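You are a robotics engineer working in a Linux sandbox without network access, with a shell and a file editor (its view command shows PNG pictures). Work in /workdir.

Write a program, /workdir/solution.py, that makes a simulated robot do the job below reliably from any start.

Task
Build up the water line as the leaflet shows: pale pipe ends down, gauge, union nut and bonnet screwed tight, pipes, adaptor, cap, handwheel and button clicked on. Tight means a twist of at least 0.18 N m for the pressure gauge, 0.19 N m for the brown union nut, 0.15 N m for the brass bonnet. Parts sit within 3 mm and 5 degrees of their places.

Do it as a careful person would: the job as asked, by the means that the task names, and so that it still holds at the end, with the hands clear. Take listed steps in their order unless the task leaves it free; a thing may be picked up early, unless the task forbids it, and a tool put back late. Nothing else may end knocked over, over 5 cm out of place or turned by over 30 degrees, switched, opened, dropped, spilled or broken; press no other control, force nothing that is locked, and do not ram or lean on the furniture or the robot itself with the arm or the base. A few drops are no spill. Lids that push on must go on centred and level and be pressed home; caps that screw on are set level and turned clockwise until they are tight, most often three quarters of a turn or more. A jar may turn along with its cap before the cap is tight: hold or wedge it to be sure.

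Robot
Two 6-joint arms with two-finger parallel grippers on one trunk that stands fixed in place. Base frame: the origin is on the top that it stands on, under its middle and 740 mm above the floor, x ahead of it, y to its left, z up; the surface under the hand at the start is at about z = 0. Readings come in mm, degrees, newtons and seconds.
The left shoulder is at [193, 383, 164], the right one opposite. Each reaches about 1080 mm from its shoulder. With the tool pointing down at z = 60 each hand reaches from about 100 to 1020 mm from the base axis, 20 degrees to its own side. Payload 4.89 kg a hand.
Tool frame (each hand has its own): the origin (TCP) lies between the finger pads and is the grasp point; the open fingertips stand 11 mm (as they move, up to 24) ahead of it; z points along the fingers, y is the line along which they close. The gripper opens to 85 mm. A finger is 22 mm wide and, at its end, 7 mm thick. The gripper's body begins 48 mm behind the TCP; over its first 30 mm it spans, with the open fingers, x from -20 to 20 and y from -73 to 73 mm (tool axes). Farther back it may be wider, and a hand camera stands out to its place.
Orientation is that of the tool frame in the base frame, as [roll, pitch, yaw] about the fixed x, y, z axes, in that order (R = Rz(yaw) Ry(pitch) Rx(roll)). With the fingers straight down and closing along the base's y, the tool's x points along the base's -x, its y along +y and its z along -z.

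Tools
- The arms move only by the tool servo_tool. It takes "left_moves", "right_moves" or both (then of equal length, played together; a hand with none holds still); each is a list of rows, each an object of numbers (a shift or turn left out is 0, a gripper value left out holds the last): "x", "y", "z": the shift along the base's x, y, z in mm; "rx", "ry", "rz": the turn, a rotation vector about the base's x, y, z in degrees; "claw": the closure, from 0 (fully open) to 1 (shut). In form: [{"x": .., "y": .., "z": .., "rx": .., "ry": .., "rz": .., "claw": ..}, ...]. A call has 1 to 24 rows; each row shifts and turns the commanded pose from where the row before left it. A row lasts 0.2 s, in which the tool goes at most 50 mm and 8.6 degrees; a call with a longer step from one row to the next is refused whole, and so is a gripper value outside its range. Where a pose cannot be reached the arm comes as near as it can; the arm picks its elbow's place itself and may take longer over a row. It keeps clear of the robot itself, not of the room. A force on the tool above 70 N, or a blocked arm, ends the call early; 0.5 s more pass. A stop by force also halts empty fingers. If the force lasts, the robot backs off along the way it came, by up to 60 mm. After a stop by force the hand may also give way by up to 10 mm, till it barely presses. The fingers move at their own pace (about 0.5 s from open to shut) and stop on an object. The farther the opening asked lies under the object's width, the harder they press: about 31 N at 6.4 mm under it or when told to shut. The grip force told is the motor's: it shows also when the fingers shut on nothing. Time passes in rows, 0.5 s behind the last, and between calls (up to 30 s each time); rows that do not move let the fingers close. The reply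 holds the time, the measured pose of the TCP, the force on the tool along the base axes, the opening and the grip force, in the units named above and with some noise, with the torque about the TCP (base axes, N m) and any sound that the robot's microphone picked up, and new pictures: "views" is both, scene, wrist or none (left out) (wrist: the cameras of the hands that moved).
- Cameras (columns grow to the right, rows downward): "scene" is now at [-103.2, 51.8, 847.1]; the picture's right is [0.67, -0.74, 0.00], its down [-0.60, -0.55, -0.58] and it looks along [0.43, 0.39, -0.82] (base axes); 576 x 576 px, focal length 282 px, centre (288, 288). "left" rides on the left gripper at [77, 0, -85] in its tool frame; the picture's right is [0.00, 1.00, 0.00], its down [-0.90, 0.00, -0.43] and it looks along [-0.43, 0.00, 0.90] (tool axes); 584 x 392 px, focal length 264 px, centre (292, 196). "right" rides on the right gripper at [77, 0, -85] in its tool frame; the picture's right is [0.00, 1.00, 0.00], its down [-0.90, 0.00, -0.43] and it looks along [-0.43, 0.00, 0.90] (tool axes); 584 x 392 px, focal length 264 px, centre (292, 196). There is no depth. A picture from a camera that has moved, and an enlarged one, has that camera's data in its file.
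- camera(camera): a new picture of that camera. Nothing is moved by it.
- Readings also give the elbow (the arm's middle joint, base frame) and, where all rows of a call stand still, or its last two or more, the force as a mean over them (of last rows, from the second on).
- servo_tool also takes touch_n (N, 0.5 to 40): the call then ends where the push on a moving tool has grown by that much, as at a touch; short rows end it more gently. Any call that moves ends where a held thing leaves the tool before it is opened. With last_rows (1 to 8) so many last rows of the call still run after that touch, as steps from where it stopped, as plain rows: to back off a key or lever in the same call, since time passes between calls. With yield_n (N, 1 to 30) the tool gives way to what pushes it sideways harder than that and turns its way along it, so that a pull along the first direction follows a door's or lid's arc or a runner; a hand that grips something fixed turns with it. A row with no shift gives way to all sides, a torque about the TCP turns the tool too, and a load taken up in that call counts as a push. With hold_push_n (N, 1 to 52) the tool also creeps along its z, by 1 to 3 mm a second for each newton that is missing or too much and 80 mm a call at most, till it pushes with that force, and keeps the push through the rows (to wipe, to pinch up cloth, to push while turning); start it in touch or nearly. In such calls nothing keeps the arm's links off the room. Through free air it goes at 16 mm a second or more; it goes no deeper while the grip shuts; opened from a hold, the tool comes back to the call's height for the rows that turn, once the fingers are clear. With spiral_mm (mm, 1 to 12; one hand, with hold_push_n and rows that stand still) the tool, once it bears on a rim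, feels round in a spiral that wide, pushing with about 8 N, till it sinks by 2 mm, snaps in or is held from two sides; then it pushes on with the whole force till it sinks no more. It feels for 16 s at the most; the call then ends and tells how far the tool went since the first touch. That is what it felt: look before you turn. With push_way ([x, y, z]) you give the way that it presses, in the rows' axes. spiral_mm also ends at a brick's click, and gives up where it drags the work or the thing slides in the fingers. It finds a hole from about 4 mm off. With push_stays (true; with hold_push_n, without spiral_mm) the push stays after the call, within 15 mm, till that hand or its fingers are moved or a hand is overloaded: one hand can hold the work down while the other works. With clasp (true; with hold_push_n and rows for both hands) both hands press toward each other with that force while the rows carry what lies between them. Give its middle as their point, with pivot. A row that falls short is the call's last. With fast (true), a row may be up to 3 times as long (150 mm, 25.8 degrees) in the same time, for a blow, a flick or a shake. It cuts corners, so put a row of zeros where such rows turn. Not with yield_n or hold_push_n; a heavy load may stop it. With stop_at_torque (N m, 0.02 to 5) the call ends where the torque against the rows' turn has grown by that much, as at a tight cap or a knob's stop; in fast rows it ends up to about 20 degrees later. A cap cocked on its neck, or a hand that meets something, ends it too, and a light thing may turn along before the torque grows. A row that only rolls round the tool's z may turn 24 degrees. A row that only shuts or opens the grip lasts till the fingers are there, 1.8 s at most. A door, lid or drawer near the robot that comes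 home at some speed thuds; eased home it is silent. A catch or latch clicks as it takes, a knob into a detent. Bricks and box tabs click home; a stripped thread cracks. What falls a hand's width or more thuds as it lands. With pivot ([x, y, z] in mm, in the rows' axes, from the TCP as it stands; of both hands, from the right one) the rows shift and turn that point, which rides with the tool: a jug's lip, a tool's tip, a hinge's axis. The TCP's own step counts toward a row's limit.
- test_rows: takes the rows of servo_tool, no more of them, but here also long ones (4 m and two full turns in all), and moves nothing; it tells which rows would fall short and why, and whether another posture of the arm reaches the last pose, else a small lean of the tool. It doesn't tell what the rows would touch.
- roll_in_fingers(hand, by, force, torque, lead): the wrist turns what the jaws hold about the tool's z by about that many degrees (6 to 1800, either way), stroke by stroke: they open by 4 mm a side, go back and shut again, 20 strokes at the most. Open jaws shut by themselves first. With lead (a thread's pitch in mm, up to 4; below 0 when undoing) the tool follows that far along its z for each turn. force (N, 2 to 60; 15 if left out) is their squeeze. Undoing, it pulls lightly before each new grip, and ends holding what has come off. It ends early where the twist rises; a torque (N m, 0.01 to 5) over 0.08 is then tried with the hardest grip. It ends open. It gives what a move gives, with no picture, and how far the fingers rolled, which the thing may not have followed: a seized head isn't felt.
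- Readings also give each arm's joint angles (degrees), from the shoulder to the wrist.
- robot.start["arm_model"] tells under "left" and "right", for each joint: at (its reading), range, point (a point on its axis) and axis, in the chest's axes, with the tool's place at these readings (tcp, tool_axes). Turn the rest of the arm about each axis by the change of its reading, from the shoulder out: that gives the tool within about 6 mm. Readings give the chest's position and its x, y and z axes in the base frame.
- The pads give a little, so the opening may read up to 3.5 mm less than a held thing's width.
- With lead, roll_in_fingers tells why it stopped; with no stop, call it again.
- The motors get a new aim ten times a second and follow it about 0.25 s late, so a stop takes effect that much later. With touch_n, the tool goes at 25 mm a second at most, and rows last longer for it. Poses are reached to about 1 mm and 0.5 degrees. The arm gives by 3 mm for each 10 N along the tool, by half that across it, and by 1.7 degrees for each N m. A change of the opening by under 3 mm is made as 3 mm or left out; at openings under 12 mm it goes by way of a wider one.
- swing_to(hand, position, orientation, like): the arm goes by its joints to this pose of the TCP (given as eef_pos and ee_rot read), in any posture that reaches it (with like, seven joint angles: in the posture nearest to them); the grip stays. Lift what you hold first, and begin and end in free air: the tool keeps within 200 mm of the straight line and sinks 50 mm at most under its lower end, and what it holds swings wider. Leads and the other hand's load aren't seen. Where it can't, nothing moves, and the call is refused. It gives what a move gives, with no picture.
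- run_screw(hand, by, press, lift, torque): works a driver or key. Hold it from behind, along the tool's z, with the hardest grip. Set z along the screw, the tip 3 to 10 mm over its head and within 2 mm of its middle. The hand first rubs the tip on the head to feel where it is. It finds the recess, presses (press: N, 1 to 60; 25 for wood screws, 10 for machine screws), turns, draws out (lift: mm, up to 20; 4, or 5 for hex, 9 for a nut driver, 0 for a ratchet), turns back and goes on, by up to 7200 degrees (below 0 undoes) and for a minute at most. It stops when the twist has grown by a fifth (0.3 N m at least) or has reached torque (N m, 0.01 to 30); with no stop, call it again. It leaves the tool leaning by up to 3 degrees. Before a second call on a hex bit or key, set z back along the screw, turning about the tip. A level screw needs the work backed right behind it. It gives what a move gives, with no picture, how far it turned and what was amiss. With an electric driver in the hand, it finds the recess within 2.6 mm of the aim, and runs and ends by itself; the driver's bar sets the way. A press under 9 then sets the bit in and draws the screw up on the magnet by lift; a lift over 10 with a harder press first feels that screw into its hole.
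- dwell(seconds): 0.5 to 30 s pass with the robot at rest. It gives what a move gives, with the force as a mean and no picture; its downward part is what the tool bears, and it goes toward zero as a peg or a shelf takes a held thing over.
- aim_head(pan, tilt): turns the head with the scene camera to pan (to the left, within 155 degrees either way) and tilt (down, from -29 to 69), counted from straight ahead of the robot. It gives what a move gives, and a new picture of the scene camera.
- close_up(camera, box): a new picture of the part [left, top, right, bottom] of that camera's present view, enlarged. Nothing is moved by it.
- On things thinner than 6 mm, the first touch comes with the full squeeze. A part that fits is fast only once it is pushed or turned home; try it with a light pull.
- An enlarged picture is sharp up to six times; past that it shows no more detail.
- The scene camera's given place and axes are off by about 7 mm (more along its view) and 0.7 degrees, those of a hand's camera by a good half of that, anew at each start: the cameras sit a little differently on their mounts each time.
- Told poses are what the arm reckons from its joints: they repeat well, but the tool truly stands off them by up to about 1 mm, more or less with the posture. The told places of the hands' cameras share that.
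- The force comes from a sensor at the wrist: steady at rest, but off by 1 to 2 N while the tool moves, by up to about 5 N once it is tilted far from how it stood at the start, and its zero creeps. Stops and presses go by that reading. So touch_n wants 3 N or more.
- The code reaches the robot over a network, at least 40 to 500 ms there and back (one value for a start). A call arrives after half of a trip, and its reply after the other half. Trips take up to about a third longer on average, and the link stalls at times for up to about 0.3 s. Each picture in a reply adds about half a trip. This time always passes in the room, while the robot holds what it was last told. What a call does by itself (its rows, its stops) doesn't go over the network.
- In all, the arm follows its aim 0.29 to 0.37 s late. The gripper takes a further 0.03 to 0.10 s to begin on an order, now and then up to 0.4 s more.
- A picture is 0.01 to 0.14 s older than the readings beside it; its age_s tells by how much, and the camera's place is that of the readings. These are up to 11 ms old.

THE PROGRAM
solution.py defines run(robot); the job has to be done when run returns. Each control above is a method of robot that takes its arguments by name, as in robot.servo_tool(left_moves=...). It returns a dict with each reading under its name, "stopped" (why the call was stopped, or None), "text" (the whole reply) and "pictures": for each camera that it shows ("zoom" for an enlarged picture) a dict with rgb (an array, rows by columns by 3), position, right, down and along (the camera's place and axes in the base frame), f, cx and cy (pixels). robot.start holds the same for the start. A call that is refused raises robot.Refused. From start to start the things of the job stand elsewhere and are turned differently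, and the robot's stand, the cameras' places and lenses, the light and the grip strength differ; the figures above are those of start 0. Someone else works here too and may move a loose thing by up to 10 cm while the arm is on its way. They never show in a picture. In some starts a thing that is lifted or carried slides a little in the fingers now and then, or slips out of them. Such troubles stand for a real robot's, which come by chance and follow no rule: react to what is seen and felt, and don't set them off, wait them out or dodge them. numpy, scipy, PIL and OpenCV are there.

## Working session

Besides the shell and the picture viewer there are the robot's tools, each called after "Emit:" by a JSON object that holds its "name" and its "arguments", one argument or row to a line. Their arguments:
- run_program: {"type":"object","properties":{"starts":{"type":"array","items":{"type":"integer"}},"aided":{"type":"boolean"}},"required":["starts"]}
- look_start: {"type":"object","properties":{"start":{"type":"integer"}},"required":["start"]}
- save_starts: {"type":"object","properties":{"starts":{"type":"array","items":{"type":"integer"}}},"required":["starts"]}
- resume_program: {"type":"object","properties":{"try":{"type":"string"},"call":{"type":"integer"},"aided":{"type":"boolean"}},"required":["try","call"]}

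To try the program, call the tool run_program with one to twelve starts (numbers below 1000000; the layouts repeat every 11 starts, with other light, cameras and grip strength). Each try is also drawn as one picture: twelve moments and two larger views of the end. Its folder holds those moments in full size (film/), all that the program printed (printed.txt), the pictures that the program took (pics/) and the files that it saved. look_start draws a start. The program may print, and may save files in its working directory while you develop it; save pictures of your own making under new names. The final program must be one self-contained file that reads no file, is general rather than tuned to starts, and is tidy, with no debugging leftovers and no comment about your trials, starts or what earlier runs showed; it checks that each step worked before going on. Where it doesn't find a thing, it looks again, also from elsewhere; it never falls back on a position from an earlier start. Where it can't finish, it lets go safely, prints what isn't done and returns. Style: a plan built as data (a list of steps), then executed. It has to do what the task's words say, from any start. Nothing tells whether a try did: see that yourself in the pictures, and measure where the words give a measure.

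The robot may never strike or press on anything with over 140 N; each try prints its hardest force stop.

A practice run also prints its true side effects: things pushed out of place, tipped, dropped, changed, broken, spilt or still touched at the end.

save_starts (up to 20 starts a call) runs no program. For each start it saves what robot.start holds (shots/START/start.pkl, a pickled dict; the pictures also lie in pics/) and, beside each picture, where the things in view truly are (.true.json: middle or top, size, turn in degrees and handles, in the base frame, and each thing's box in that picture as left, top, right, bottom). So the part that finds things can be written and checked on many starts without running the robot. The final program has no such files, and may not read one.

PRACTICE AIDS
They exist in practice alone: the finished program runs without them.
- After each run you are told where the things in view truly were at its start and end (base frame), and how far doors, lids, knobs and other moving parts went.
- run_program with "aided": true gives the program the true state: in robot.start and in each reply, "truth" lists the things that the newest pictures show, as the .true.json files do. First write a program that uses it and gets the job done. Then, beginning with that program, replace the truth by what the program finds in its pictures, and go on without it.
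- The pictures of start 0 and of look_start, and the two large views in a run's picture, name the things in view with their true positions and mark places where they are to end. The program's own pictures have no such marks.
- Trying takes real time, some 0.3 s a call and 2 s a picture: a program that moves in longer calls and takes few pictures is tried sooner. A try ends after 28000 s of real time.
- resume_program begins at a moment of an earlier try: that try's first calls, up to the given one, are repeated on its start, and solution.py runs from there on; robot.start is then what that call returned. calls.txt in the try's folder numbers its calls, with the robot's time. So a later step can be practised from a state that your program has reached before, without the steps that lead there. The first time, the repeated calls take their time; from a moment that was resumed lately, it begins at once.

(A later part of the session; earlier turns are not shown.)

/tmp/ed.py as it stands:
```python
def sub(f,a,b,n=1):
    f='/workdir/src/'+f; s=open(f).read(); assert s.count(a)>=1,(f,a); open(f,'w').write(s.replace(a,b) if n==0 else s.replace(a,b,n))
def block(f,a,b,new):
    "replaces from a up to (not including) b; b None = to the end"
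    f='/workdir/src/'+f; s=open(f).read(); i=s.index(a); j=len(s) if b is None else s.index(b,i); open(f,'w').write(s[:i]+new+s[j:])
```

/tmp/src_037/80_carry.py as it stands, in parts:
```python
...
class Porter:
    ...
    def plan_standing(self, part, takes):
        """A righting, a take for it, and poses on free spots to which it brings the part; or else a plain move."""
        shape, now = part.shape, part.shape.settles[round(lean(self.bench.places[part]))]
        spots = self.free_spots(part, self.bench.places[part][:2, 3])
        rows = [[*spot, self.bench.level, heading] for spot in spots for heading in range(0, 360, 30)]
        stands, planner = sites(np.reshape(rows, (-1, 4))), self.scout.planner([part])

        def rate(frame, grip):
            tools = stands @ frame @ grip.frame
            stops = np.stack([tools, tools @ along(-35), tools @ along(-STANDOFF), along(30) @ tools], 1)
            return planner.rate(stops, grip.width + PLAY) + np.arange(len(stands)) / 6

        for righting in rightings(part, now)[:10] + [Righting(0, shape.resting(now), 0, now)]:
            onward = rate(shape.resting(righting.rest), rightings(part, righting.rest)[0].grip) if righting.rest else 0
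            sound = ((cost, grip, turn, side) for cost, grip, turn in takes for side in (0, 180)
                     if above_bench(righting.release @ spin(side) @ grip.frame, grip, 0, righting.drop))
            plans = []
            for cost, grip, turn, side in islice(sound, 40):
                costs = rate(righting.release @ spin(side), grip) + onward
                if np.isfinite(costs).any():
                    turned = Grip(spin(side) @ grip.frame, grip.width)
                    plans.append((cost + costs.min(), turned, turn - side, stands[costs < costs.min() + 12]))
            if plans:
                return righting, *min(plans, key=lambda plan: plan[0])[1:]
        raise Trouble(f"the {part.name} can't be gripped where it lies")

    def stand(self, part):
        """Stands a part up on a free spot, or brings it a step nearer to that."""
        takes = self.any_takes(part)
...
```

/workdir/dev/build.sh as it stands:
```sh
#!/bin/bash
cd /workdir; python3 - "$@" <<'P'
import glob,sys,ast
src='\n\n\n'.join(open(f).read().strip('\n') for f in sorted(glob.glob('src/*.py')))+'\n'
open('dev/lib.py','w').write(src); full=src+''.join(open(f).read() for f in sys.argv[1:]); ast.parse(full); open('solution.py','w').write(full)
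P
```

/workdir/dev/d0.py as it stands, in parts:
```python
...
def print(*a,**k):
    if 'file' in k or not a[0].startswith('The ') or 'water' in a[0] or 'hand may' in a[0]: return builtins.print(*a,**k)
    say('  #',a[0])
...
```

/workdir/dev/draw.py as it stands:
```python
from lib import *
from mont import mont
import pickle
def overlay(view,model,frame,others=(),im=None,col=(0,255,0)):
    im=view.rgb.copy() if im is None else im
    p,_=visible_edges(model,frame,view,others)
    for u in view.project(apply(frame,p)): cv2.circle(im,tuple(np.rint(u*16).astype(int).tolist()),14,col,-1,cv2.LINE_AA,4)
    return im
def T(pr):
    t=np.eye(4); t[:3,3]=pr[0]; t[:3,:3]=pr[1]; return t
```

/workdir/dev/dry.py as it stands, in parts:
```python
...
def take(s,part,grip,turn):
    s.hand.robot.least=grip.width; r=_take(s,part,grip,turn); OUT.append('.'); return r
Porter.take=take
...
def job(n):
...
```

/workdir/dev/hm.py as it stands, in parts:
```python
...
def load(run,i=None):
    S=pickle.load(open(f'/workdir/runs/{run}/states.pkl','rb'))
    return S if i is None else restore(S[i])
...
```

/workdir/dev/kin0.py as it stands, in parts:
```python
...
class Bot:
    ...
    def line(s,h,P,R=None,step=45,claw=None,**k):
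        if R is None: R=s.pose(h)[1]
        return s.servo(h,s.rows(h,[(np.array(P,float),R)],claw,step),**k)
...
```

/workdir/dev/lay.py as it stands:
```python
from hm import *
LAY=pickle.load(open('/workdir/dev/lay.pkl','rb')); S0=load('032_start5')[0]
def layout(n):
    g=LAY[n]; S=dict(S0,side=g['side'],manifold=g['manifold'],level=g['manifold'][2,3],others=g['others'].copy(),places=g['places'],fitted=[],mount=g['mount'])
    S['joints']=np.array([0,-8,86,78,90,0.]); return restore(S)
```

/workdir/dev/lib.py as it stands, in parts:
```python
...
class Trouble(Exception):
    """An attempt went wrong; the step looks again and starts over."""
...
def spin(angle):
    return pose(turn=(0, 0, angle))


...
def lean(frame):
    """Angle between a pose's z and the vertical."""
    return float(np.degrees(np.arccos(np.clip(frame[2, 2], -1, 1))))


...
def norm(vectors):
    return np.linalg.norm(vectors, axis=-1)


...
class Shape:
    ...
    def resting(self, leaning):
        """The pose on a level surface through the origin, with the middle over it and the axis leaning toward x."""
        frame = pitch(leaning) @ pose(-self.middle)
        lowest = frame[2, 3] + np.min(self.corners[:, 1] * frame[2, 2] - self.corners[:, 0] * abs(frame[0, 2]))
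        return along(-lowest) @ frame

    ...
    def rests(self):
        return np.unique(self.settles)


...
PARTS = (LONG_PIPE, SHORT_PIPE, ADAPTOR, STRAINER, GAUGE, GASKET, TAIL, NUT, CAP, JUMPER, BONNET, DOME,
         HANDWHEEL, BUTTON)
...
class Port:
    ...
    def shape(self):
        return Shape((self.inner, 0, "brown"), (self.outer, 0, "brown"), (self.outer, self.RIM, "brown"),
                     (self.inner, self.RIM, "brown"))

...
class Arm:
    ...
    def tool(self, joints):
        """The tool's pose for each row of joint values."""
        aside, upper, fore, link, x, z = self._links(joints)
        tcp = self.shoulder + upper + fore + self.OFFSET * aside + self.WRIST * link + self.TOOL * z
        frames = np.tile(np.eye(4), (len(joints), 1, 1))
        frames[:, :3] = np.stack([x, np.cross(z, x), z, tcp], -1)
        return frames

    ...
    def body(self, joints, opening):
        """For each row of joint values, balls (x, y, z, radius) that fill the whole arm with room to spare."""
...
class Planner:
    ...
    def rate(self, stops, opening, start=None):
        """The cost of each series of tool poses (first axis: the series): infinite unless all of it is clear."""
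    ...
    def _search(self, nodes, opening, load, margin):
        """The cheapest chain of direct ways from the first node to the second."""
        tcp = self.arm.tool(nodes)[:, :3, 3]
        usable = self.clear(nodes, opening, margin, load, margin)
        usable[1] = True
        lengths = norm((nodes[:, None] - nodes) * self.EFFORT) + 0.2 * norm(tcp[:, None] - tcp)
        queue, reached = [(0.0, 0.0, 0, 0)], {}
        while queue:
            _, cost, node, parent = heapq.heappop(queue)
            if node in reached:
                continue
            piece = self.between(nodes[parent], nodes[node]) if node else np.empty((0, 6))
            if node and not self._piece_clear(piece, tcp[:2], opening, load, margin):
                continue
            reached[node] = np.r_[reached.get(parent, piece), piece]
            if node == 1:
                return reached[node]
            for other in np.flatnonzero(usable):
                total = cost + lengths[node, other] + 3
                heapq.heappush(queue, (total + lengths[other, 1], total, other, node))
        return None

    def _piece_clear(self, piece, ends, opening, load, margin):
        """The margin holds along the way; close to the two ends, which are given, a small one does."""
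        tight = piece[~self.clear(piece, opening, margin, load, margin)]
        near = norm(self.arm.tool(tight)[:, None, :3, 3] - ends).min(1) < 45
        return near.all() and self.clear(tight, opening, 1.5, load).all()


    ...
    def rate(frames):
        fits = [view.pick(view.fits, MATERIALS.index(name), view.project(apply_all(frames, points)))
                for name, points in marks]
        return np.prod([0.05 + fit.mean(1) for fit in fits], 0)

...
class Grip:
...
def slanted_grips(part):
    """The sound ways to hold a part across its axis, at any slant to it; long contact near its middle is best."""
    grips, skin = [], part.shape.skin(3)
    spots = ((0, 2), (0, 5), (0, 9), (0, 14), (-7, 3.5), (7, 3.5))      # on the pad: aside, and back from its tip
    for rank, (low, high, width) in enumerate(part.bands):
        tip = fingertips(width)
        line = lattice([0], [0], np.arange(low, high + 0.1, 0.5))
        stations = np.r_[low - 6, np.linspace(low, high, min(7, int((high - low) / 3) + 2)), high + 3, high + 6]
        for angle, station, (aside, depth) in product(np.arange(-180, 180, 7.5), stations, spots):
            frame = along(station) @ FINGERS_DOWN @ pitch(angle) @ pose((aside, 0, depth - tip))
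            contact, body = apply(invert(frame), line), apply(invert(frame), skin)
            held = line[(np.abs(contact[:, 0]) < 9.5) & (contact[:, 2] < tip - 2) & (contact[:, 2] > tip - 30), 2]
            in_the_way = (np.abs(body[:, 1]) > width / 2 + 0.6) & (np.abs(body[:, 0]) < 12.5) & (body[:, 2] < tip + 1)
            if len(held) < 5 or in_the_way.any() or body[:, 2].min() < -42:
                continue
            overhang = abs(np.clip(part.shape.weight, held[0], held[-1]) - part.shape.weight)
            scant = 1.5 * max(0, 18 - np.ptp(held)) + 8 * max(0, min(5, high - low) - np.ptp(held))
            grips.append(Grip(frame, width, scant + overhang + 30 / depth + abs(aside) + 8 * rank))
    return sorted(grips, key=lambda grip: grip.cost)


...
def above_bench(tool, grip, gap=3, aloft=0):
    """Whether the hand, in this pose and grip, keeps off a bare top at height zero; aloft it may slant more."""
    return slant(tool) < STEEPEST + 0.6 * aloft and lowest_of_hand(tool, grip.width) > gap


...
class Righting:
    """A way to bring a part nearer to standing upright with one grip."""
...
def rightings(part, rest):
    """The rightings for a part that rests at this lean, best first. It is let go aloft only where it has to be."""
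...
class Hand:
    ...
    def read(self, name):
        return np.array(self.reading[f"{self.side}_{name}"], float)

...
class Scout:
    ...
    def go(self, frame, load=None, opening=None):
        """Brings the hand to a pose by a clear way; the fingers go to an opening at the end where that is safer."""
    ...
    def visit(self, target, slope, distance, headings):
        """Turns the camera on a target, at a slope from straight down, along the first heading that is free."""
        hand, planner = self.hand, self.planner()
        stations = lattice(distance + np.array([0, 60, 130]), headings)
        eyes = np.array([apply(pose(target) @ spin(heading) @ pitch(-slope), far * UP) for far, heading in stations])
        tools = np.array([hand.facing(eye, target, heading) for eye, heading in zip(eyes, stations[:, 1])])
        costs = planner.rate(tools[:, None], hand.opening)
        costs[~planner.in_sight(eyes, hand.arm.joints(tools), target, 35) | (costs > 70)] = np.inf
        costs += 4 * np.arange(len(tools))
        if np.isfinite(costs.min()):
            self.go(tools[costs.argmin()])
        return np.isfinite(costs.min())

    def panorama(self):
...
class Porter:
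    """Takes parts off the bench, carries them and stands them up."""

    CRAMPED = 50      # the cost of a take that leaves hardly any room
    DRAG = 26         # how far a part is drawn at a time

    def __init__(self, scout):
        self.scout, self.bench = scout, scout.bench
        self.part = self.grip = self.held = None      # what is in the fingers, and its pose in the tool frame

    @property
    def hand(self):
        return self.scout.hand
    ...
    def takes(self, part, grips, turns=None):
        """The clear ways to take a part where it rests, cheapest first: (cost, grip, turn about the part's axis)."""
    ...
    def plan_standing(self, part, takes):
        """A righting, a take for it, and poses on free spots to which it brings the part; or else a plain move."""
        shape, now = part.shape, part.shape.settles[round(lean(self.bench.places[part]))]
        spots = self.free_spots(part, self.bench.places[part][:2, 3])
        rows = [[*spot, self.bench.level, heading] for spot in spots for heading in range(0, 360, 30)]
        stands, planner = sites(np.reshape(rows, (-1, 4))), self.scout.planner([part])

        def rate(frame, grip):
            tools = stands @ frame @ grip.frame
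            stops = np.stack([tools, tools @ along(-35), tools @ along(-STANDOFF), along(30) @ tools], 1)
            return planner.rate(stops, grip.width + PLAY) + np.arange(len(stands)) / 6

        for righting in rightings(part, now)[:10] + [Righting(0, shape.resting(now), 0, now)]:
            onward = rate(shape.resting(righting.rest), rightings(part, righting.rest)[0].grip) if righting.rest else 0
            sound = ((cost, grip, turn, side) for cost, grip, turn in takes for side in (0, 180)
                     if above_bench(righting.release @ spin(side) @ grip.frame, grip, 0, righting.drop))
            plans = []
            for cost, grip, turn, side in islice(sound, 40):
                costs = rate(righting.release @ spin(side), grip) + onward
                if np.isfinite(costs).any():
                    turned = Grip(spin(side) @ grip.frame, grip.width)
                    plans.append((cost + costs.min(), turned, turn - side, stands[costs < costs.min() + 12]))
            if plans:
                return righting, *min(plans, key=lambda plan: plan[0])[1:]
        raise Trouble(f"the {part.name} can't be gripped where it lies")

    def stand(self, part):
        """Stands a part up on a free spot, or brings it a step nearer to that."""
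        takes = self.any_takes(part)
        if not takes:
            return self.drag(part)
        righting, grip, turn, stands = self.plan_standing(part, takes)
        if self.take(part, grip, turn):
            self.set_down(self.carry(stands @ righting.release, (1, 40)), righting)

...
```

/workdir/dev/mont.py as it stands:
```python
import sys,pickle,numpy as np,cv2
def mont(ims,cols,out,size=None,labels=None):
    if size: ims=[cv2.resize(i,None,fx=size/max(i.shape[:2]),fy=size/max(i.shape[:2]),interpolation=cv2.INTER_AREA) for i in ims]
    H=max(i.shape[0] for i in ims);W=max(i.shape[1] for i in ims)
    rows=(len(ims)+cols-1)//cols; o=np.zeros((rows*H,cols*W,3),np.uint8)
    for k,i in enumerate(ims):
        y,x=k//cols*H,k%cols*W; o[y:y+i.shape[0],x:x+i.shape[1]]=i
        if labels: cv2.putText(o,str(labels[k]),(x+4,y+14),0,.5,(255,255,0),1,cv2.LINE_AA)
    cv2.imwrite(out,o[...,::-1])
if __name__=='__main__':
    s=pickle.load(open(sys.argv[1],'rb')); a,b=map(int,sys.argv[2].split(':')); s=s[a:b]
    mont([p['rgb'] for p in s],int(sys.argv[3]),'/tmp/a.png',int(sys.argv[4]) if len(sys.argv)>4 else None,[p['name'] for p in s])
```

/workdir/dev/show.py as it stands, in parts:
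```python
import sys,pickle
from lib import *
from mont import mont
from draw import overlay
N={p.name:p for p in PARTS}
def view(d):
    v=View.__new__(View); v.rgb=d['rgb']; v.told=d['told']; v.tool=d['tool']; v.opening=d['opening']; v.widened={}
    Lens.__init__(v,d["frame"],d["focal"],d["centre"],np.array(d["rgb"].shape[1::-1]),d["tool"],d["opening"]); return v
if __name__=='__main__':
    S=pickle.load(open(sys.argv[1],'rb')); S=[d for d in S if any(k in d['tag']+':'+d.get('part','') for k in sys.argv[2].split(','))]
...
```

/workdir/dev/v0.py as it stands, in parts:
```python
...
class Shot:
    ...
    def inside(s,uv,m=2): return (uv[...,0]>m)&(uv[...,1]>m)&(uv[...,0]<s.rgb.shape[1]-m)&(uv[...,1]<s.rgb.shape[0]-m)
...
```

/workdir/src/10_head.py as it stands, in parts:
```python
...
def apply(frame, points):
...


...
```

```bash
cd /workdir/dev; cat > q.py <<'E'
from ed import *
sub('75_scout.py','''        if np.isfinite(costs.min()):
            self.go(tools[costs.argmin()])
        return np.isfinite(costs.min())
''','''        for index in np.argsort(costs)[:min(3, np.isfinite(costs).sum())]:
            with suppress(Shortfall):
                self.go(tools[index])
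                return True
        return False
''')
sub('60_plan.py','self._piece_clear(piece, tcp[:2], opening, load, margin)','self._piece_clear(piece, nodes[:2], opening, load, margin)')
sub('60_plan.py','''        near = norm(self.arm.tool(tight)[:, None, :3, 3] - ends).min(1) < 45
        return near.all() and''','''        shifts = norm(self.arm.tool(tight)[:, None, :3, 3] - self.arm.tool(ends)[:, :3, 3])
        near = (shifts < 45) & (np.abs(tight[:, None] - ends).max(2) < 25)
        return near.any(1).all() and''')
block('65_grip.py','''            held = line[(np.abs(contact''','''    return sorted(grips, key''','''            inside = np.min([11.5 - np.abs(contact[:, 0]), tip - contact[:, 2], contact[:, 2] - tip + 32], 0)
            held = line[inside > 2, 2]
            in_the_way = (np.abs(body[:, 1]) > width / 2 + 0.6) & (np.abs(body[:, 0]) < 12.5) & (body[:, 2] < tip + 1)
            if len(held) < 5 or in_the_way.any() or body[:, 2].min() < -42:
                continue
            overhang = abs(np.clip(part.shape.weight, held[0], held[-1]) - part.shape.weight)
            scant = 1.5 * max(0, 18 - np.ptp(held)) + 8 * max(0, min(5, high - low) - np.ptp(held))
            shallow = 30 / depth + 12 * max(0, 4.9 - inside.max())
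            grips.append(Grip(frame, width, scant + overhang + shallow + abs(aside) + 8 * rank))
''')
block('80_carry.py','''        for righting in rightings(part, now)[:10] + [Righting''','''    def stand(self, part):''','''        direct, plans = rightings(part, now)[:10], []
        later = direct[0].effort + 1 if direct else 0
        for righting in direct + [Righting(later, shape.resting(now), 0, now)]:
            if plans and min(plan[0] for plan in plans) < takes[0][0] + self.DETOUR * righting.effort:
                break
            onward = rate(shape.resting(righting.rest), rightings(part, righting.rest)[0].grip) if righting.rest else 0
            sound = ((cost, grip, turn, side) for cost, grip, turn in takes for side in (0, 180)
                     if above_bench(righting.release @ spin(side) @ grip.frame, grip, 0, righting.drop))
            for cost, grip, turn, side in islice(sound, 40):
                costs = rate(righting.release @ spin(side), grip) + onward
                if np.isfinite(costs).any():
                    plans.append((cost + costs.min() + self.DETOUR * righting.effort, righting,
                                  Grip(spin(side) @ grip.frame, grip.width), turn - side,
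                                  stands[costs < costs.min() + 12]))
        if not plans:
            raise Trouble(f"the {part.name} can't be gripped where it lies")
        return min(plans, key=lambda plan: plan[0])[1:]

''')
sub('80_carry.py','''    DRAG = 26 ''','''    DETOUR = 40       # the cost of taking a part once more
    DRAG = 26 ''')
E
python3 q.py; ./build.sh dev/d0.py; cat > q.py <<'E'
from lib import *
for p in PARTS:
    for r in p.shape.rests[1:]:
        R=rightings(p,r); g0=min(g.cost for g in slanted_grips(p) for t in (0,180) if above_bench(p.shape.resting(r)@spin(t)@g.frame,g))
        print(p.name,r,'plain %.0f'%g0,[(round(lean(x.release)),x.drop,int(x.rest),'e%.1f'%x.effort,'g%.0f'%x.grip.cost) for x in R[:3]])
E
python3 q.py
```

```text
long brown pipe 90 plain 3 [(0, 0, 0, 'e1.1', 'g9'), (5, 0, 0, 'e1.2', 'g7')]
long brown pipe 180 plain 2 [(90, 0, 90, 'e2.2', 'g8'), (95, 0, 90, 'e2.2', 'g3'), (85, 0, 90, 'e2.2', 'g3')]
short brown pipe 90 plain 3 [(0, 0, 0, 'e1.1', 'g8'), (5, 0, 0, 'e1.2', 'g6'), (10, 0, 0, 'e1.3', 'g6')]
short brown pipe 180 plain 2 [(90, 0, 90, 'e2.2', 'g8'), (85, 0, 90, 'e2.2', 'g3'), (95, 0, 90, 'e2.2', 'g4')]
blue adaptor 90 plain 2 [(0, 0, 0, 'e1.0', 'g3'), (5, 0, 0, 'e1.1', 'g3'), (10, 0, 0, 'e1.2', 'g3')]
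blue adaptor 180 plain 2 [(90, 0, 90, 'e2.1', 'g3'), (85, 0, 90, 'e2.2', 'g2'), (95, 0, 90, 'e2.2', 'g2')]
orange strainer washer 71 plain 26 [(0, 0, 0, 'e1.3', 'g26'), (5, 0, 0, 'e1.4', 'g26'), (10, 0, 0, 'e1.5', 'g26')]
orange strainer washer 180 plain 31 [(85, 0, 71, 'e3.2', 'g69'), (95, 0, 71, 'e3.3', 'g54'), (105, 0, 71, 'e3.3', 'g36')]
pressure gauge 68 plain 2 [(0, 0, 0, 'e1.0', 'g2'), (5, 0, 0, 'e1.1', 'g2'), (10, 0, 0, 'e1.2', 'g2')]
pressure gauge 88 plain 2 [(0, 0, 0, 'e1.0', 'g2'), (5, 0, 0, 'e1.1', 'g2'), (10, 0, 0, 'e1.2', 'g2')]
pressure gauge 180 plain 6 [(88, 0, 88, 'e2.1', 'g7'), (68, 0, 68, 'e2.1', 'g9'), (90, 0, 88, 'e2.1', 'g7')]
black union gasket 180 plain 62 [(80, 0, 0, 'e3.5', 'g88'), (85, 0, 0, 'e3.6', 'g88'), (90, 0, 0, 'e3.7', 'g88')]
brown union tail 95 plain 2 [(0, 0, 0, 'e1.0', 'g4'), (5, 0, 0, 'e1.1', 'g4'), (10, 0, 0, 'e1.3', 'g6')]
brown union tail 180 plain 35 [(95, 0, 95, 'e2.4', 'g35'), (90, 0, 95, 'e2.5', 'g35'), (100, 0, 95, 'e2.5', 'g35')]
brown union nut 90 plain 2 [(0, 0, 0, 'e1.1', 'g9'), (5, 0, 0, 'e1.1', 'g5'), (10, 0, 0, 'e1.2', 'g4')]
brown union nut 180 plain 2 [(90, 0, 90, 'e2.1', 'g4'), (85, 0, 90, 'e2.2', 'g4'), (95, 0, 90, 'e2.2', 'g5')]
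white test cap 90 plain 2 [(0, 0, 0, 'e1.1', 'g9'), (5, 0, 0, 'e1.1', 'g4'), (10, 0, 0, 'e1.2', 'g5')]
white test cap 121 plain 2 [(10, 0, 0, 'e1.2', 'g5'), (15, 0, 0, 'e1.3', 'g5'), (20, 0, 0, 'e1.4', 'g3')]
white test cap 180 plain 2 [(90, 0, 90, 'e2.2', 'g8'), (95, 0, 90, 'e2.2', 'g4'), (85, 0, 90, 'e2.3', 'g8')]
brass jumper 104 plain 34 [(35, 0, 0, 'e2.1', 'g42'), (40, 0, 0, 'e2.2', 'g43'), (30, 0, 0, 'e2.3', 'g67')]
brass jumper 176 plain 32 [(104, 0, 104, 'e3.5', 'g36'), (105, 0, 104, 'e3.5', 'g36'), (100, 0, 104, 'e3.6', 'g36')]
brass bonnet 90 plain 9 [(0, 0, 0, 'e1.1', 'g12'), (5, 0, 0, 'e1.2', 'g9'), (10, 0, 0, 'e1.3', 'g9')]
brass bonnet 180 plain 8 [(90, 0, 90, 'e2.2', 'g12'), (85, 0, 90, 'e2.3', 'g9'), (95, 0, 90, 'e2.3', 'g12')]
chrome cover dome 180 plain 15 [(55, 14, 0, 'e4.2', 'g31'), (55, 24, 0, 'e5.3', 'g15'), (50, 24, 0, 'e5.4', 'g37')]
red handwheel 91 plain 13 [(0, 0, 0, 'e1.1', 'g13'), (5, 0, 0, 'e1.2', 'g13'), (10, 0, 0, 'e1.3', 'g13')]
red handwheel 180 plain 19 [(91, 0, 91, 'e2.4', 'g23'), (90, 0, 91, 'e2.4', 'g23'), (95, 0, 91, 'e2.4', 'g19')]
blue index button 52 plain 20 [(0, 0, 0, 'e1.2', 'g23'), (5, 0, 0, 'e1.3', 'g20'), (10, 0, 0, 'e1.4', 'g20')]
blue index button 89 plain 22 [(10, 0, 0, 'e1.5', 'g31'), (15, 0, 0, 'e1.6', 'g31'), (20, 0, 0, 'e1.6', 'g22')]
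blue index button 180 plain 26 [(105, 0, 89, 'e3.6', 'g76'), (89, 6, 89, 'e4.0', 'g76'), (95, 6, 89, 'e4.0', 'g65')]
```

```bash
cd /workdir/dev; cat > q.py <<'E'
from ed import *
block('80_carry.py','''        direct, plans = rightings(part, now)[:10], []''','''    def stand(self, part):''','''        for righting in rightings(part, now)[:10] + [Righting(0, shape.resting(now), 0, now)]:
            onward = rate(shape.resting(righting.rest), rightings(part, righting.rest)[0].grip) if righting.rest else 0
            worst = righting.grip.cost + 40 if righting.grip else np.inf
            sound = ((cost, grip, turn, side) for cost, grip, turn in takes if grip.cost < worst for side in (0, 180)
                     if above_bench(righting.release @ spin(side) @ grip.frame, grip, 0, righting.drop))
            plans = []
            for cost, grip, turn, side in islice(sound, 40):
                costs = rate(righting.release @ spin(side), grip) + onward
                if np.isfinite(costs).any():
                    turned = Grip(spin(side) @ grip.frame, grip.width, grip.cost)
                    plans.append((cost + costs.min(), turned, turn - side, stands[costs < costs.min() + 12]))
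            if plans:
                return righting, *min(plans, key=lambda plan: plan[0])[1:]
        raise Trouble(f"the {part.name} can't be gripped where it lies")

''')
sub('80_carry.py','''    DETOUR = 40       # the cost of taking a part once more
''','')
E
python3 q.py; ./build.sh dev/d0.py
python3 - <<'E'
s=open('/workdir/dev/dry.py').read()
s=s.replace("OUT.append('.'); return r","OUT.append('.' if grip.cost<30 else f'{part.name.split()[-1]}:w{grip.width:.0f}g{grip.cost:.0f}'); return r")
open('/workdir/dev/dry.py','w').write(s)
E
(python3 dry.py 0 5 > /tmp/o1.txt 2>&1 &); timeout 570 python3 dry.py 6 10 > /tmp/o2.txt 2>&1; sleep 45; cat /tmp/o1.txt /tmp/o2.txt
```

```text
0 49s 2953 |......... adaptor:w34g38 ....... span75:pressure gauge ......
1 52s 2962 |..... bonnet:w9g33 ...................
2 57s 3026  button:w17g34 |.................. span105:pressure gauge ......
3 39s 2788 |............... span75:pressure gauge . pipe:w52g42 .....
4 33s 2781 |............... span75:pressure gauge .......
5 37s 2736 .|.............. span75:pressure gauge .. pipe:w25g31 ...
6 37s 2756 |..... bonnet:w9g50 ...............
7 40s 2868 |........ adaptor:w34g39 ....... span75:pressure gauge .......
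8 55s 2880 .|......................
9 50s 2840 .|.... bonnet:w9g36 ......... span75:pressure gauge .......
10 48s 3107 |.........................
```

```bash
cd /workdir/dev; (timeout 560 python3 dry.py 11 22 > /tmp/o1.txt 2>&1 &); timeout 560 python3 drop.py 0 70 > /tmp/o2.txt 2>&1; sleep 5; cat /tmp/o1.txt; grep -c " ok" /tmp/o2.txt; grep -v " ok" /tmp/o2.txt | cut -c1-220; grep " ok" /tmp/o2.txt | awk '{n=gsub(/\.|g[0-9]+/,"&"); if(n>9) print}' | cut -c1-200; for f in ../runs/03[2-8]*/log.txt; do grep -A3 "STEP short brown" $f | grep righting | awk -v f=$f '$NF==52{print f}'; done
```

```text
11 42s 2855 |................ span75:pressure gauge ......
12 39s 2918 |.... bonnet:w9g39 .................
13 50s 3007 |... pipe:w25g30 . bonnet:w9g30 ............. span105:pressure gauge .....
14 49s 2977 |................ span75:pressure gauge ........
15 54s 2944 |.................. span75:pressure gauge .....
71
../runs/038_start47/log.txt
```

```bash
cd /workdir/dev; cat /tmp/o1.txt | tail -n +6; (timeout 400 python3 dry.py 17 24 > /tmp/o1.txt 2>&1 &); timeout 200 python3 -X faulthandler -c "
import faulthandler; faulthandler.dump_traceback_later(150,exit=True)
from dry import *
job(16)" 2>&1 | tail -12 | cut -c1-150; sleep 200; cat /tmp/o1.txt
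```

```text
16 54s 2985 .|................ span75:pressure gauge .... button:w17g32 ..
16 90s 2985 .|................ span75:pressure gauge .... button:w17g32 ..
17 56s 2836 |.... bonnet:w9g38 .................
18 51s 2982 |............... span75:pressure gauge ........
19 82s 2988 .|.......................
20 56s 2948 |............... span75:pressure gauge ........
17 54s 2836 |.... bonnet:w9g38 .................
18 56s 2982 |............... span75:pressure gauge ........
19 79s 2988 .|.......................
20 58s 2948 |............... span75:pressure gauge ........
```

```bash
cd /workdir; pkill -f dry.py; dev/build.sh dev/d0.py
```

```text
(no output)
```

Emit:
{"name": "run_program", "arguments": {
  "starts": [53,50,55,58],
  "aided": true
}}

```text
start 53: the program ran to its end; ended at 1977 s after 899 calls; force stops 0; side effects: none; picture: runs/039_start53/film.png
truly, at the start (base frame, mm): orange strainer washer middle [315.0, 683.0, 8.0], turned 167.0 degrees; black union gasket middle [369.0, 626.0, 6.0], turned 176.0 degrees; brown union tail middle [161.0, 707.0, 18.0], turned -108.0 degrees; brass jumper middle [396.0, 385.0, 15.0], turned -40.0 degrees; chrome cover dome middle [436.0, 309.0, 12.0], turned -98.0 degrees; long brown pipe middle [102.0, 611.0, 13.0], turned -127.0 degrees; blue adaptor middle [423.0, 456.0, 17.0], turned 61.0 degrees; brass bonnet middle [276.0, 314.0, 14.0], turned -170.0 degrees; brown union nut middle [263.0, 501.0, 12.0], turned 28.0 degrees; pressure gauge middle [468.0, 585.0, 23.0], turned -36.0 degrees; short brown pipe middle [405.0, 745.0, 13.0], turned 19.0 degrees; red handwheel middle [433.0, 117.0, 11.0], turned 110.0 degrees; white test cap middle [225.0, 386.0, 13.0], turned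 125.0 degrees; blue index button middle [133.0, 240.0, 7.0], turned -47.0 degrees; red cement tile middle [440.0, -5.0, 8.0], turned -85.0 degrees; blue cement tile middle [355.0, -5.0, 8.0], turned 94.0 degrees
truly, at the end (base frame, mm): orange strainer washer middle [341.0, 520.0, 158.0], turned 85.0 degrees; black union gasket middle [341.0, 425.0, 69.0], turned 151.0 degrees; brown union tail middle [341.0, 425.0, 87.0], turned -167.0 degrees; chrome cover dome middle [340.0, 330.0, 76.0], turned -98.0 degrees; long brown pipe middle [340.0, 520.0, 95.0], turned 120.0 degrees; blue adaptor middle [340.0, 520.0, 140.0], turned 67.0 degrees; brown union nut middle [340.0, 425.0, 72.0], turned 25.0 degrees; pressure gauge middle [340.0, 520.0, 176.0], turned -56.0 degrees; short brown pipe middle [341.0, 425.0, 112.0], turned 121.0 degrees; red handwheel middle [340.0, 330.0, 115.0], turned 140.0 degrees; white test cap middle [341.0, 425.0, 133.0], turned 155.0 degrees; blue index button middle [340.0, 330.0, 129.0], turned -17.0 degrees; orange socket tester middle [300.0, 825.0, 35.0], turned -90.0 degrees; white dimmer knob middle [230.0, 820.0, 8.0], turned -90.0 degrees; blue dimmer module middle [230.0, 890.0, 21.0], turned -85.0 degrees; white cover plate middle [385.0, 935.0, 6.0], turned -95.0 degrees
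The water line is built.

start 50: the program ran to its end; ended at 1916 s after 1028 calls; force stops 0; side effects: none; picture: runs/039_start50/film.png
truly, at the start (base frame, mm): orange strainer washer middle [263.0, 583.0, 8.0], turned -159.0 degrees; black union gasket middle [445.0, 164.0, 6.0], turned -51.0 degrees; brown union tail middle [420.0, 522.0, 18.0], turned 44.0 degrees; brass jumper middle [360.0, 156.0, 15.0], turned -9.0 degrees; chrome cover dome middle [275.0, 87.0, 12.0], turned 12.0 degrees; long brown pipe middle [293.0, 507.0, 13.0], turned 17.0 degrees; blue adaptor middle [414.0, 274.0, 17.0], turned 47.0 degrees; brass bonnet middle [232.0, 387.0, 13.0], turned 150.0 degrees; brown union nut middle [232.0, -2.0, 12.0], turned -58.0 degrees; pressure gauge middle [412.0, 400.0, 23.0], turned 140.0 degrees; short brown pipe middle [163.0, 509.0, 13.0], turned 156.0 degrees; red handwheel middle [195.0, 107.0, 11.0], turned 62.0 degrees; white test cap middle [488.0, 596.0, 13.0], turned -130.0 degrees; blue index button middle [125.0, 226.0, 7.0], turned 84.0 degrees; red cement tile middle [440.0, -105.0, 8.0], turned -85.0 degrees; blue cement tile middle [355.0, -105.0, 8.0], turned 94.0 degrees
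truly, at the end (base frame, mm): orange strainer washer middle [340.0, 421.0, 158.0], turned 147.0 degrees; brown union tail middle [341.0, 325.0, 87.0], turned 2.0 degrees; chrome cover dome middle [341.0, 230.0, 76.0], turned 42.0 degrees; long brown pipe middle [340.0, 420.0, 95.0], turned 139.0 degrees; blue adaptor middle [340.0, 420.0, 141.0], turned 128.0 degrees; brown union nut middle [340.0, 325.0, 72.0], turned 11.0 degrees; pressure gauge middle [340.0, 421.0, 177.0], turned 131.0 degrees; short brown pipe middle [341.0, 325.0, 112.0], turned -76.0 degrees; red handwheel middle [340.0, 230.0, 115.0], turned 91.0 degrees; white test cap middle [341.0, 325.0, 133.0], turned 139.0 degrees; blue index button middle [340.0, 230.0, 129.0], turned 115.0 degrees; orange socket tester middle [300.0, 725.0, 35.0], turned -90.0 degrees; blue dimmer module middle [230.0, 790.0, 21.0], turned -85.0 degrees; white dimmer knob middle [230.0, 720.0, 8.0], turned -90.0 degrees; white switch module middle [230.0, 870.0, 15.0], turned -96.0 degrees; white cover plate middle [385.0, 835.0, 6.0], turned -95.0 degrees
Looking again: the fingers missed the black union gasket.
Looking again: the long brown pipe met something over its spot.
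Looking again: the move stopped in row 4 (left hand): the held thing left the tool.
The water line is built.

start 55: the program ran to its end; ended at 1626 s after 743 calls; force stops 0; side effects: none; picture: runs/039_start55/film.png
truly, at the start (base frame, mm): orange strainer washer middle [411.0, 508.0, 8.0], turned 0.0 degrees; black union gasket middle [147.0, 696.0, 6.0], turned 123.0 degrees; brown union tail middle [179.0, 589.0, 18.0], turned -28.0 degrees; brass jumper middle [232.0, 317.0, 15.0], turned 106.0 degrees; long brown pipe middle [256.0, 608.0, 13.0], turned -121.0 degrees; blue adaptor middle [367.0, 322.0, 17.0], turned -54.0 degrees; brass bonnet middle [367.0, 94.0, 13.0], turned -74.0 degrees; brown union nut middle [222.0, 141.0, 12.0], turned -81.0 degrees; pressure gauge middle [344.0, 712.0, 23.0], turned -81.0 degrees; short brown pipe middle [162.0, 482.0, 13.0], turned -131.0 degrees; red handwheel middle [361.0, 197.0, 11.0], turned -62.0 degrees; white test cap middle [525.0, 608.0, 13.0], turned 73.0 degrees; blue index button middle [290.0, 118.0, 7.0], turned -40.0 degrees; white cover plate middle [335.0, 885.0, 6.0], turned -95.0 degrees; orange socket tester middle [250.0, 775.0, 35.0], turned -90.0 degrees; red cement tile middle [390.0, -55.0, 8.0], turned -85.0 degrees
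truly, at the end (base frame, mm): orange strainer washer middle [290.0, 470.0, 158.0], turned 112.0 degrees; brown union tail middle [291.0, 375.0, 87.0], turned -103.0 degrees; chrome cover dome middle [289.0, 280.0, 76.0], turned 165.0 degrees; long brown pipe middle [290.0, 470.0, 95.0], turned 101.0 degrees; blue adaptor middle [290.0, 470.0, 140.0], turned 93.0 degrees; brown union nut middle [290.0, 375.0, 72.0], turned -11.0 degrees; pressure gauge middle [290.0, 470.0, 176.0], turned -119.0 degrees; short brown pipe middle [291.0, 375.0, 112.0], turned 89.0 degrees; red handwheel middle [290.0, 280.0, 115.0], turned -37.0 degrees; white test cap middle [291.0, 375.0, 133.0], turned 74.0 degrees; orange socket tester middle [250.0, 775.0, 35.0], turned -90.0 degrees; white dimmer knob middle [180.0, 770.0, 8.0], turned -90.0 degrees; blue dimmer module middle [180.0, 840.0, 21.0], turned -85.0 degrees; white cover plate middle [335.0, 885.0, 6.0], turned -95.0 degrees
The water line is built.

start 58: the program ran to its end; ended at 1700 s after 842 calls; force stops 0; side effects: none; picture: runs/039_start58/film.png
truly, at the start (base frame, mm): orange strainer washer middle [455.0, 592.0, 8.0], turned 113.0 degrees; black union gasket middle [148.0, 701.0, 6.0], turned -169.0 degrees; brown union tail middle [259.0, 472.0, 18.0], turned -50.0 degrees; brass jumper middle [429.0, 325.0, 15.0], turned 18.0 degrees; chrome cover dome middle [363.0, 152.0, 12.0], turned 156.0 degrees; long brown pipe middle [162.0, 565.0, 13.0], turned -80.0 degrees; blue adaptor middle [280.0, 622.0, 17.0], turned 104.0 degrees; brass bonnet middle [241.0, 331.0, 13.0], turned 24.0 degrees; brown union nut middle [420.0, 430.0, 12.0], turned -82.0 degrees;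 pressure gauge middle [335.0, 703.0, 23.0], turned 38.0 degrees; red handwheel middle [388.0, 244.0, 11.0], turned 34.0 degrees; white test cap middle [396.0, 795.0, 13.0], turned -67.0 degrees; red cement tile middle [440.0, -5.0, 8.0], turned -85.0 degrees; blue cement tile middle [440.0, -90.0, 8.0], turned 3.0 degrees; blue cement tile middle [355.0, -5.0, 8.0], turned 94.0 degrees; orange socket tester middle [300.0, 825.0, 35.0], turned -90.0 degrees
truly, at the end (base frame, mm): orange strainer washer middle [339.0, 520.0, 158.0], turned -40.0 degrees; black union gasket middle [340.0, 425.0, 69.0], turned 146.0 degrees; brown union tail middle [340.0, 425.0, 87.0], turned -81.0 degrees; chrome cover dome middle [340.0, 331.0, 76.0], turned -174.0 degrees; long brown pipe middle [340.0, 520.0, 95.0], turned 73.0 degrees; blue adaptor middle [340.0, 520.0, 140.0], turned 149.0 degrees; brass bonnet middle [340.0, 330.0, 90.0], turned -41.0 degrees; brown union nut middle [340.0, 425.0, 72.0], turned -75.0 degrees; pressure gauge middle [340.0, 520.0, 176.0], turned 1.0 degrees; short brown pipe middle [340.0, 425.0, 112.0], turned 153.0 degrees; red handwheel middle [340.0, 330.0, 115.0], turned 53.0 degrees; white test cap middle [340.0, 425.0, 133.0], turned -158.0 degrees; blue index button middle [340.0, 330.0, 129.0], turned -48.0 degrees; orange socket tester middle [300.0, 825.0, 35.0], turned -90.0 degrees; white dimmer knob middle [230.0, 820.0, 8.0], turned -90.0 degrees; blue dimmer module middle [230.0, 890.0, 21.0], turned -85.0 degrees
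Looking again: the fingers missed the short brown pipe.
The water line is built.
```

```bash
cd /workdir/runs; grep -vE "chart|missing" 039_start50/log.txt | awk '$1<900' | grep -E "STEP|TROUBLE|take|make_out|in_hand|righting|!!" | cut -c1-170 | head -48; echo; grep -A16 "STEP short" 039_start58/log.txt | grep -vE "chart|missing" | cut -c1-170 | head -24; grep -h "!!" 039*/log.txt | cut -c1-200
```

```text
116 STEP brass jumper call 93
152   make_out brass jumper sup 0.85 d [ 0.1 -0.6  0. ] lean 0.0 | err [ 1. -1.] foot 0.0 tilt 0
152   make_out brass jumper sup 0.86 d [0.1 0.2 0. ] lean 0.0 | err [ 1. -1.] foot 0.0 tilt 0
159   take True slant 0 w 6.1 27.9
165   in_hand brass jumper sup 0.86 d [-0.   0.3 -1.4] lean 0.3 | err [ 1. -0.] foot 130.0 tilt 1
187 STEP black union gasket call 115
192   make_out black union gasket sup 0.95 d [-0.6  0.2  0. ] lean 0.0 | err [ 1. -1.] foot 0.0 tilt 0
192   make_out black union gasket sup 0.34 d [ 0.4 -1.1  0. ] lean 180.0 | err [ 1. -0.] foot 0.0 tilt 0
192   make_out black union gasket sup 0.95 d [0.2 0.2 0. ] lean 0.0 | err [ 1. -1.] foot 0.0 tilt 0
199 TROUBLE Trouble('the fingers missed the black union gasket') call 121 ['logged', 'fit', 'bring', 'fetch', 'take']
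270 STEP black union gasket call 185
303   make_out black union gasket sup 0.97 d [-0.2 -0.1  0. ] lean 0.0 | err [ 1. -1.] foot 0.0 tilt 0
303   make_out black union gasket sup 0.33 d [-0.8  0.6  0. ] lean 180.0 | err [ 1. -1.] foot 0.0 tilt 0
303   make_out black union gasket sup 0.97 d [0.5 0.7 0. ] lean 0.0 | err [ 1. -1.] foot 0.0 tilt 0
309   take True slant 0 w 25.5 3.5
315   in_hand black union gasket sup 0.88 d [ 0.4 -0.7  0.2] lean 0.5 | err [ 0. -1.] foot 129.0 tilt 1
334 STEP long brown pipe call 206
334   righting lean 90 -> 90 drop 0 rest 90 w 25
346   make_out long brown pipe sup 0.79 d [-2.3 -1.3  0. ] lean 90.0 | err [ 0. -1.] foot 0.0 tilt 90
346   make_out long brown pipe sup 0.79 d [0.4 0.4 0. ] lean 90.0 | err [ 0. -1.] foot 0.0 tilt 90
354   take True slant 8 w 25.1 29.6
362   in_hand long brown pipe sup 0.88 d [ 1.  -0.4  0.4] lean 90.4 | err [ 0. -0.] foot 40.0 tilt 90
370   righting lean 90 -> 0 drop 0 rest 0 w 25
375   make_out long brown pipe sup 0.90 d [ 0.2 -1.   0. ] lean 90.0 | err [ 0. -1.] foot -2.0 tilt 90
375   make_out long brown pipe sup 0.89 d [2.4 1.  0. ] lean 90.0 | err [ 0. -1.] foot -2.0 tilt 90
382   take True slant 45 w 24.3 28.8
393   in_hand long brown pipe sup 0.82 d [10.8 -0.4 15. ] lean 0.3 | err [ 1. -1.] foot 2.0 tilt 1
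394   in_hand long brown pipe sup 0.79 d [ 0.1 -0.4  0.6] lean 0.4 | err [ 1. -1.] foot 19.0 tilt 1
397 TROUBLE Trouble('the long brown pipe met something over its spot') call 237 ['logged', 'fit', 'bring', 'fetch', 'stand', 'set_down']
484 STEP long brown pipe call 305
513   make_out long brown pipe sup 0.78 d [-0.5 -1.1  0. ] lean 0.0 | err [ 1. -1.] foot 0.0 tilt 0
513   make_out long brown pipe sup 0.74 d [-2.  -3.8  0. ] lean 180.0 | err [ 1. -1.] foot 0.0 tilt 0
513   make_out long brown pipe sup 0.78 d [ 1.  -0.4  0. ] lean 0.0 | err [ 1. -1.] foot 0.0 tilt 0
520   take True slant 0 w 24.7 28.7
525   !! 315 ['stopped in row 4 (left hand): the held thing left the tool; the commanded pose is now the measured one']
525 TROUBLE Trouble('the move stopped in row 4 (left hand): the held thing left the tool') call 315 ['logged', 'fit', 'bring', 'carry', 'go', 'travel', 'follow', 'servo']
602 STEP long brown pipe call 377
629   make_out long brown pipe sup 0.75 d [-1.1  1.7  0. ] lean 0.0 | err [ 1. -2.] foot 0.0 tilt 0
629   make_out long brown pipe sup 0.70 d [-1.6  2.6  0. ] lean 180.0 | err [ 1. -2.] foot 0.0 tilt 0
629   make_out long brown pipe sup 0.76 d [0.6 0.5 0. ] lean 0.0 | err [ 1. -2.] foot 0.0 tilt 0
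636   take True slant 0 w 24.3 28.8
642   in_hand long brown pipe sup 0.83 d [-0.   0.4  0. ] lean 0.2 | err [ 1. -1.] foot 130.0 tilt 0
666 STEP brass bonnet call 398
666   righting lean 90 -> 0 drop 0 rest 0 w 31
678   make_out brass bonnet sup 0.80 d [-1.1  0.3  0. ] lean 90.0 | err [ 1. -0.] foot 0.0 tilt 90
678   make_out brass bonnet sup 0.80 d [-0.4  0.3  0. ] lean 90.0 | err [ 1. -0.] foot 0.0 tilt 90
686   take True slant 53 w 30.8 29.1
687   !! 406 ["left hand out of reach, approached as far as the arm can: row 3 (row 3: the arm would meet the robot's body; short by 3.0 mm and 0.0 degrees)"]

1348 STEP short brown pipe call 658
1348  stand short brown pipe
1348   righting lean 90 -> 90 drop 0 rest 90 w 25
1358   make_out short brown pipe sup 0.81 d [ 0.5 -0.   0. ] lean 90.0 | err [1. 1.] foot 0.0 tilt 90
1358   make_out short brown pipe sup 0.81 d [ 1.  -0.8  0. ] lean 90.0 | err [1. 1.] foot 0.0 tilt 90
1365 TROUBLE Trouble('the fingers missed the short brown pipe') call 664 ['logged', 'fit', 'bring', 'fetch', 'stand', 'take']
1444 STEP short brown pipe call 727
1444  stand short brown pipe
1444   righting lean 90 -> 90 drop 0 rest 90 w 52
1466   make_out short brown pipe sup 0.92 d [ 0.2 -1.   0. ] lean 90.0 | err [1. 0.] foot -5.0 tilt 90
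1466   make_out short brown pipe sup 0.92 d [ 0.2 -2.2  0. ] lean 90.0 | err [1. 0.] foot -5.0 tilt 90
1475   take True slant 25 w 51.9 38.1
1486   in_hand short brown pipe sup 0.93 d [-0.9 -0.8  0.4] lean 90.2 | err [1. 1.] foot 37.0 tilt 90
1494  stand short brown pipe
1494   righting lean 90 -> 0 drop 0 rest 0 w 25
1501   make_out short brown pipe sup 0.75 d [ 0.  -0.6  0. ] lean 90.0 | err [1. 0.] foot -2.0 tilt 90
1501   make_out short brown pipe sup 0.75 d [ 0.  -0.6  0. ] lean 90.0 | err [1. 0.] foot -2.0 tilt 90
1508   take True slant 30 w 24.3 38.1
1522   in_hand short brown pipe sup 0.74 d [ 0.2 -1.   2. ] lean 0.5 | err [ 2. -1.] foot 40.0 tilt 0
1536   make_out short brown pipe sup 0.86 d [-0.  -0.3  0. ] lean 0.0 | err [0. 1.] foot 0.0 tilt 0
1536   make_out short brown pipe sup 0.73 d [ 1.2 -0.4  0. ] lean 180.0 | err [0. 1.] foot 0.0 tilt 0
1536   make_out short brown pipe sup 0.84 d [-0.8  2.7  0. ] lean 0.0 | err [0. 1.] foot 0.0 tilt 0
1544   take True slant 0 w 24.9 37.8
525   !! 315 ['stopped in row 4 (left hand): the held thing left the tool; the commanded pose is now the measured one']
687   !! 406 ["left hand out of reach, approached as far as the arm can: row 3 (row 3: the arm would meet the robot's body; short by 3.0 mm and 0.0 degrees)"]
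```

```bash
cd /workdir/runs; grep -o "'gasket': ([^)]*)" 039_start50/log.txt | head -2;  grep -o "'pipe': ([^)]*)" 039_start58/log.txt; awk '($1>=660 && $1<=666)' 039_start58/moves.txt | cut -c1-200; awk '($1>=228 && $1<=240)' 039_start50/moves.txt | cut -c1-220; cd ../dev; python3 - <<'E'
from show import *
np.set_printoptions(suppress=True,precision=1)
for d in pickle.load(open('/workdir/runs/039_start58/shots.pkl','rb')):
    if d['part']=='short brown pipe' and d['clock']<1470 and d['tag']=='make_out': print(d['clock'],apply(d['fit'],[[0,0,0],[0,0,52]]).ravel())
E
```

```text
'gasket': (446, 162, 0, 0.86)
'gasket': (484, 216, 0, np.float64(0.87)
'pipe': (163, 564, 90, 0.76)
'pipe': (577, 676, 90, np.float64(0.85)
660 1358.2 l 17 [185.5, 396.1, -73.7, -49.6, 37.0, -90.7]   -> [520.6, 672.4, 106.1] P  F [0.4, -0.3, -0.4] M 0.03 w 36.9 0.1  
662 1360.3 l 3 [-0.3, -0.2, -10.4, -0.1, -0.2, 0.6]   -> [520.3, 671.9, 95.8] P  F [0.9, 0.6, 0.7] M 0.05 w 36.9 0.0  
663 1364.1 l 15 [-8.2, 2.3, -64.5, 0.2, 0.1, 0.1]  {'touch_n': 7} -> [512.2, 675.8, 31.4] P  F [0.4, -0.1, 0.7] M 0.04 w 36.9 0.0  
664 1365.2 l 1 [0, 0, 0, 0, 0, 0] 0.0  -> [512.2, 675.8, 31.3] P  F [0.3, -0.1, 0.7] M 0.04 w 0.0 30.2  
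665 1366.2 l 1 [0.0, 0.0, 0.0, 0.0, 0.0, 0.0]   -> [512.2, 675.8, 31.4] P  F [0.6, 0.2, 0.6] M 0.04 w 0.0 30.2  
666 1367.6 l 1 [0, 0, 0, 0, 0, 0] 6.0  -> [512.2, 675.8, 31.3] P  F [0.7, -0.2, 0.7] M 0.03 w 6.0 0.2  
228 382.1 l 1 [0, 0, 0, 0, 0, 0] 0.0  -> [333.3, 543.3, 26.7] P  F [-0.3, 0.7, 0.9] M -0.04 w 24.3 28.8  
229 383.4 l 3 [0.0, 0.0, 10.0, 0.0, 0.0, 0.0]  {'touch_n': 8} -> [333.2, 543.1, 36.4] P [ 14.7 181.1  22.2] F [-0.4, 0.6, 0.8] M -0.04 w 24.3 29.0  
230 385.3 l 6 [0.0, 0.0, 50.0, 0.0, 0.0, 0.0]   -> [333.1, 542.7, 86.5] P [ 14.6 180.7  72.3] F [-0.6, 0.8, 0.7] M -0.02 w 24.3 29.0  
231 390.9 l 24 [5.6, 48.5, -3.0, 77.0, -80.2, -88.0]   -> [338.4, 592.0, 83.0] P [  7.1 254.5  39.9] F [-0.1, 0.2, 0.5] M -0.03 w 24.3 28.6  
232 392.6 l 5 [-0.2, 6.3, 0.3, 11.8, -7.6, -11.0]   -> [338.4, 597.9, 83.9] P [ 11.1 267.4  40.1] F [-0.1, 0.7, 0.8] M -0.1 w 24.3 28.8  
234 394.4 l 3 [-1.9, 2.1, 18.2, 0.1, 0.2, -0.0]   -> [336.7, 599.9, 101.5] P [ 11.6 266.8  39.5] F [0.1, 0.9, 0.0] M -0.12 w 24.3 29.0  
236 395.9 l 2 [-0.5, 0.1, -13.9, 0.3, 0.2, -0.0]   -> [335.7, 600.1, 88.0] P [ 10.4 267.   25.4] F [0.3, 0.7, 1.3] M -0.1 w 24.3 28.0  
237 397.3 l 7 [0.5, -0.1, -21.4, 0.0, -0.2, 0.1]  {'touch_n': 4} -> [336.2, 600.1, 82.1] P [ 11.  267.   19.5] F [-0.1, 0.9, 2.8] M -0.08 w 24.3 28.8 STOP 
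238 398.2 l 1 [0.0, 0.0, 0.0, 0.0, 0.0, 0.0]   -> [336.2, 600.0, 82.1] P [ 11.  266.9  19.5] F [0.1, 0.9, 2.1] M -0.09 w 24.3 28.7  
239 399.6 l 3 [0.0, 0.0, 10.0, 0.0, 0.0, 0.0]  {'touch_n': 8} -> [336.2, 599.7, 91.5] P [ 10.9 266.6  28.9] F [-0.2, 1.1, 0.5] M -0.13 w 24.3 29.0  
240 401.5 l 6 [0.0, 0.0, 50.0, 0.0, 0.0, 0.0]   -> [336.7, 599.9, 141.7] P [ 11.4 266.8  79.1] F [-0.2, 0.8, 0.4] M -0.1 w 24.3 28.4  
1358.2 [491.8 679.3  11.5 542.2 666.7  11.5]
1358.2 [491.8 679.3  11.5 542.2 666.7  11.5]
1466.5 [551.4 673.9  11.5 603.4 674.2  11.5]
1466.5 [551.4 673.9  11.5 603.4 674.2  11.5]
```

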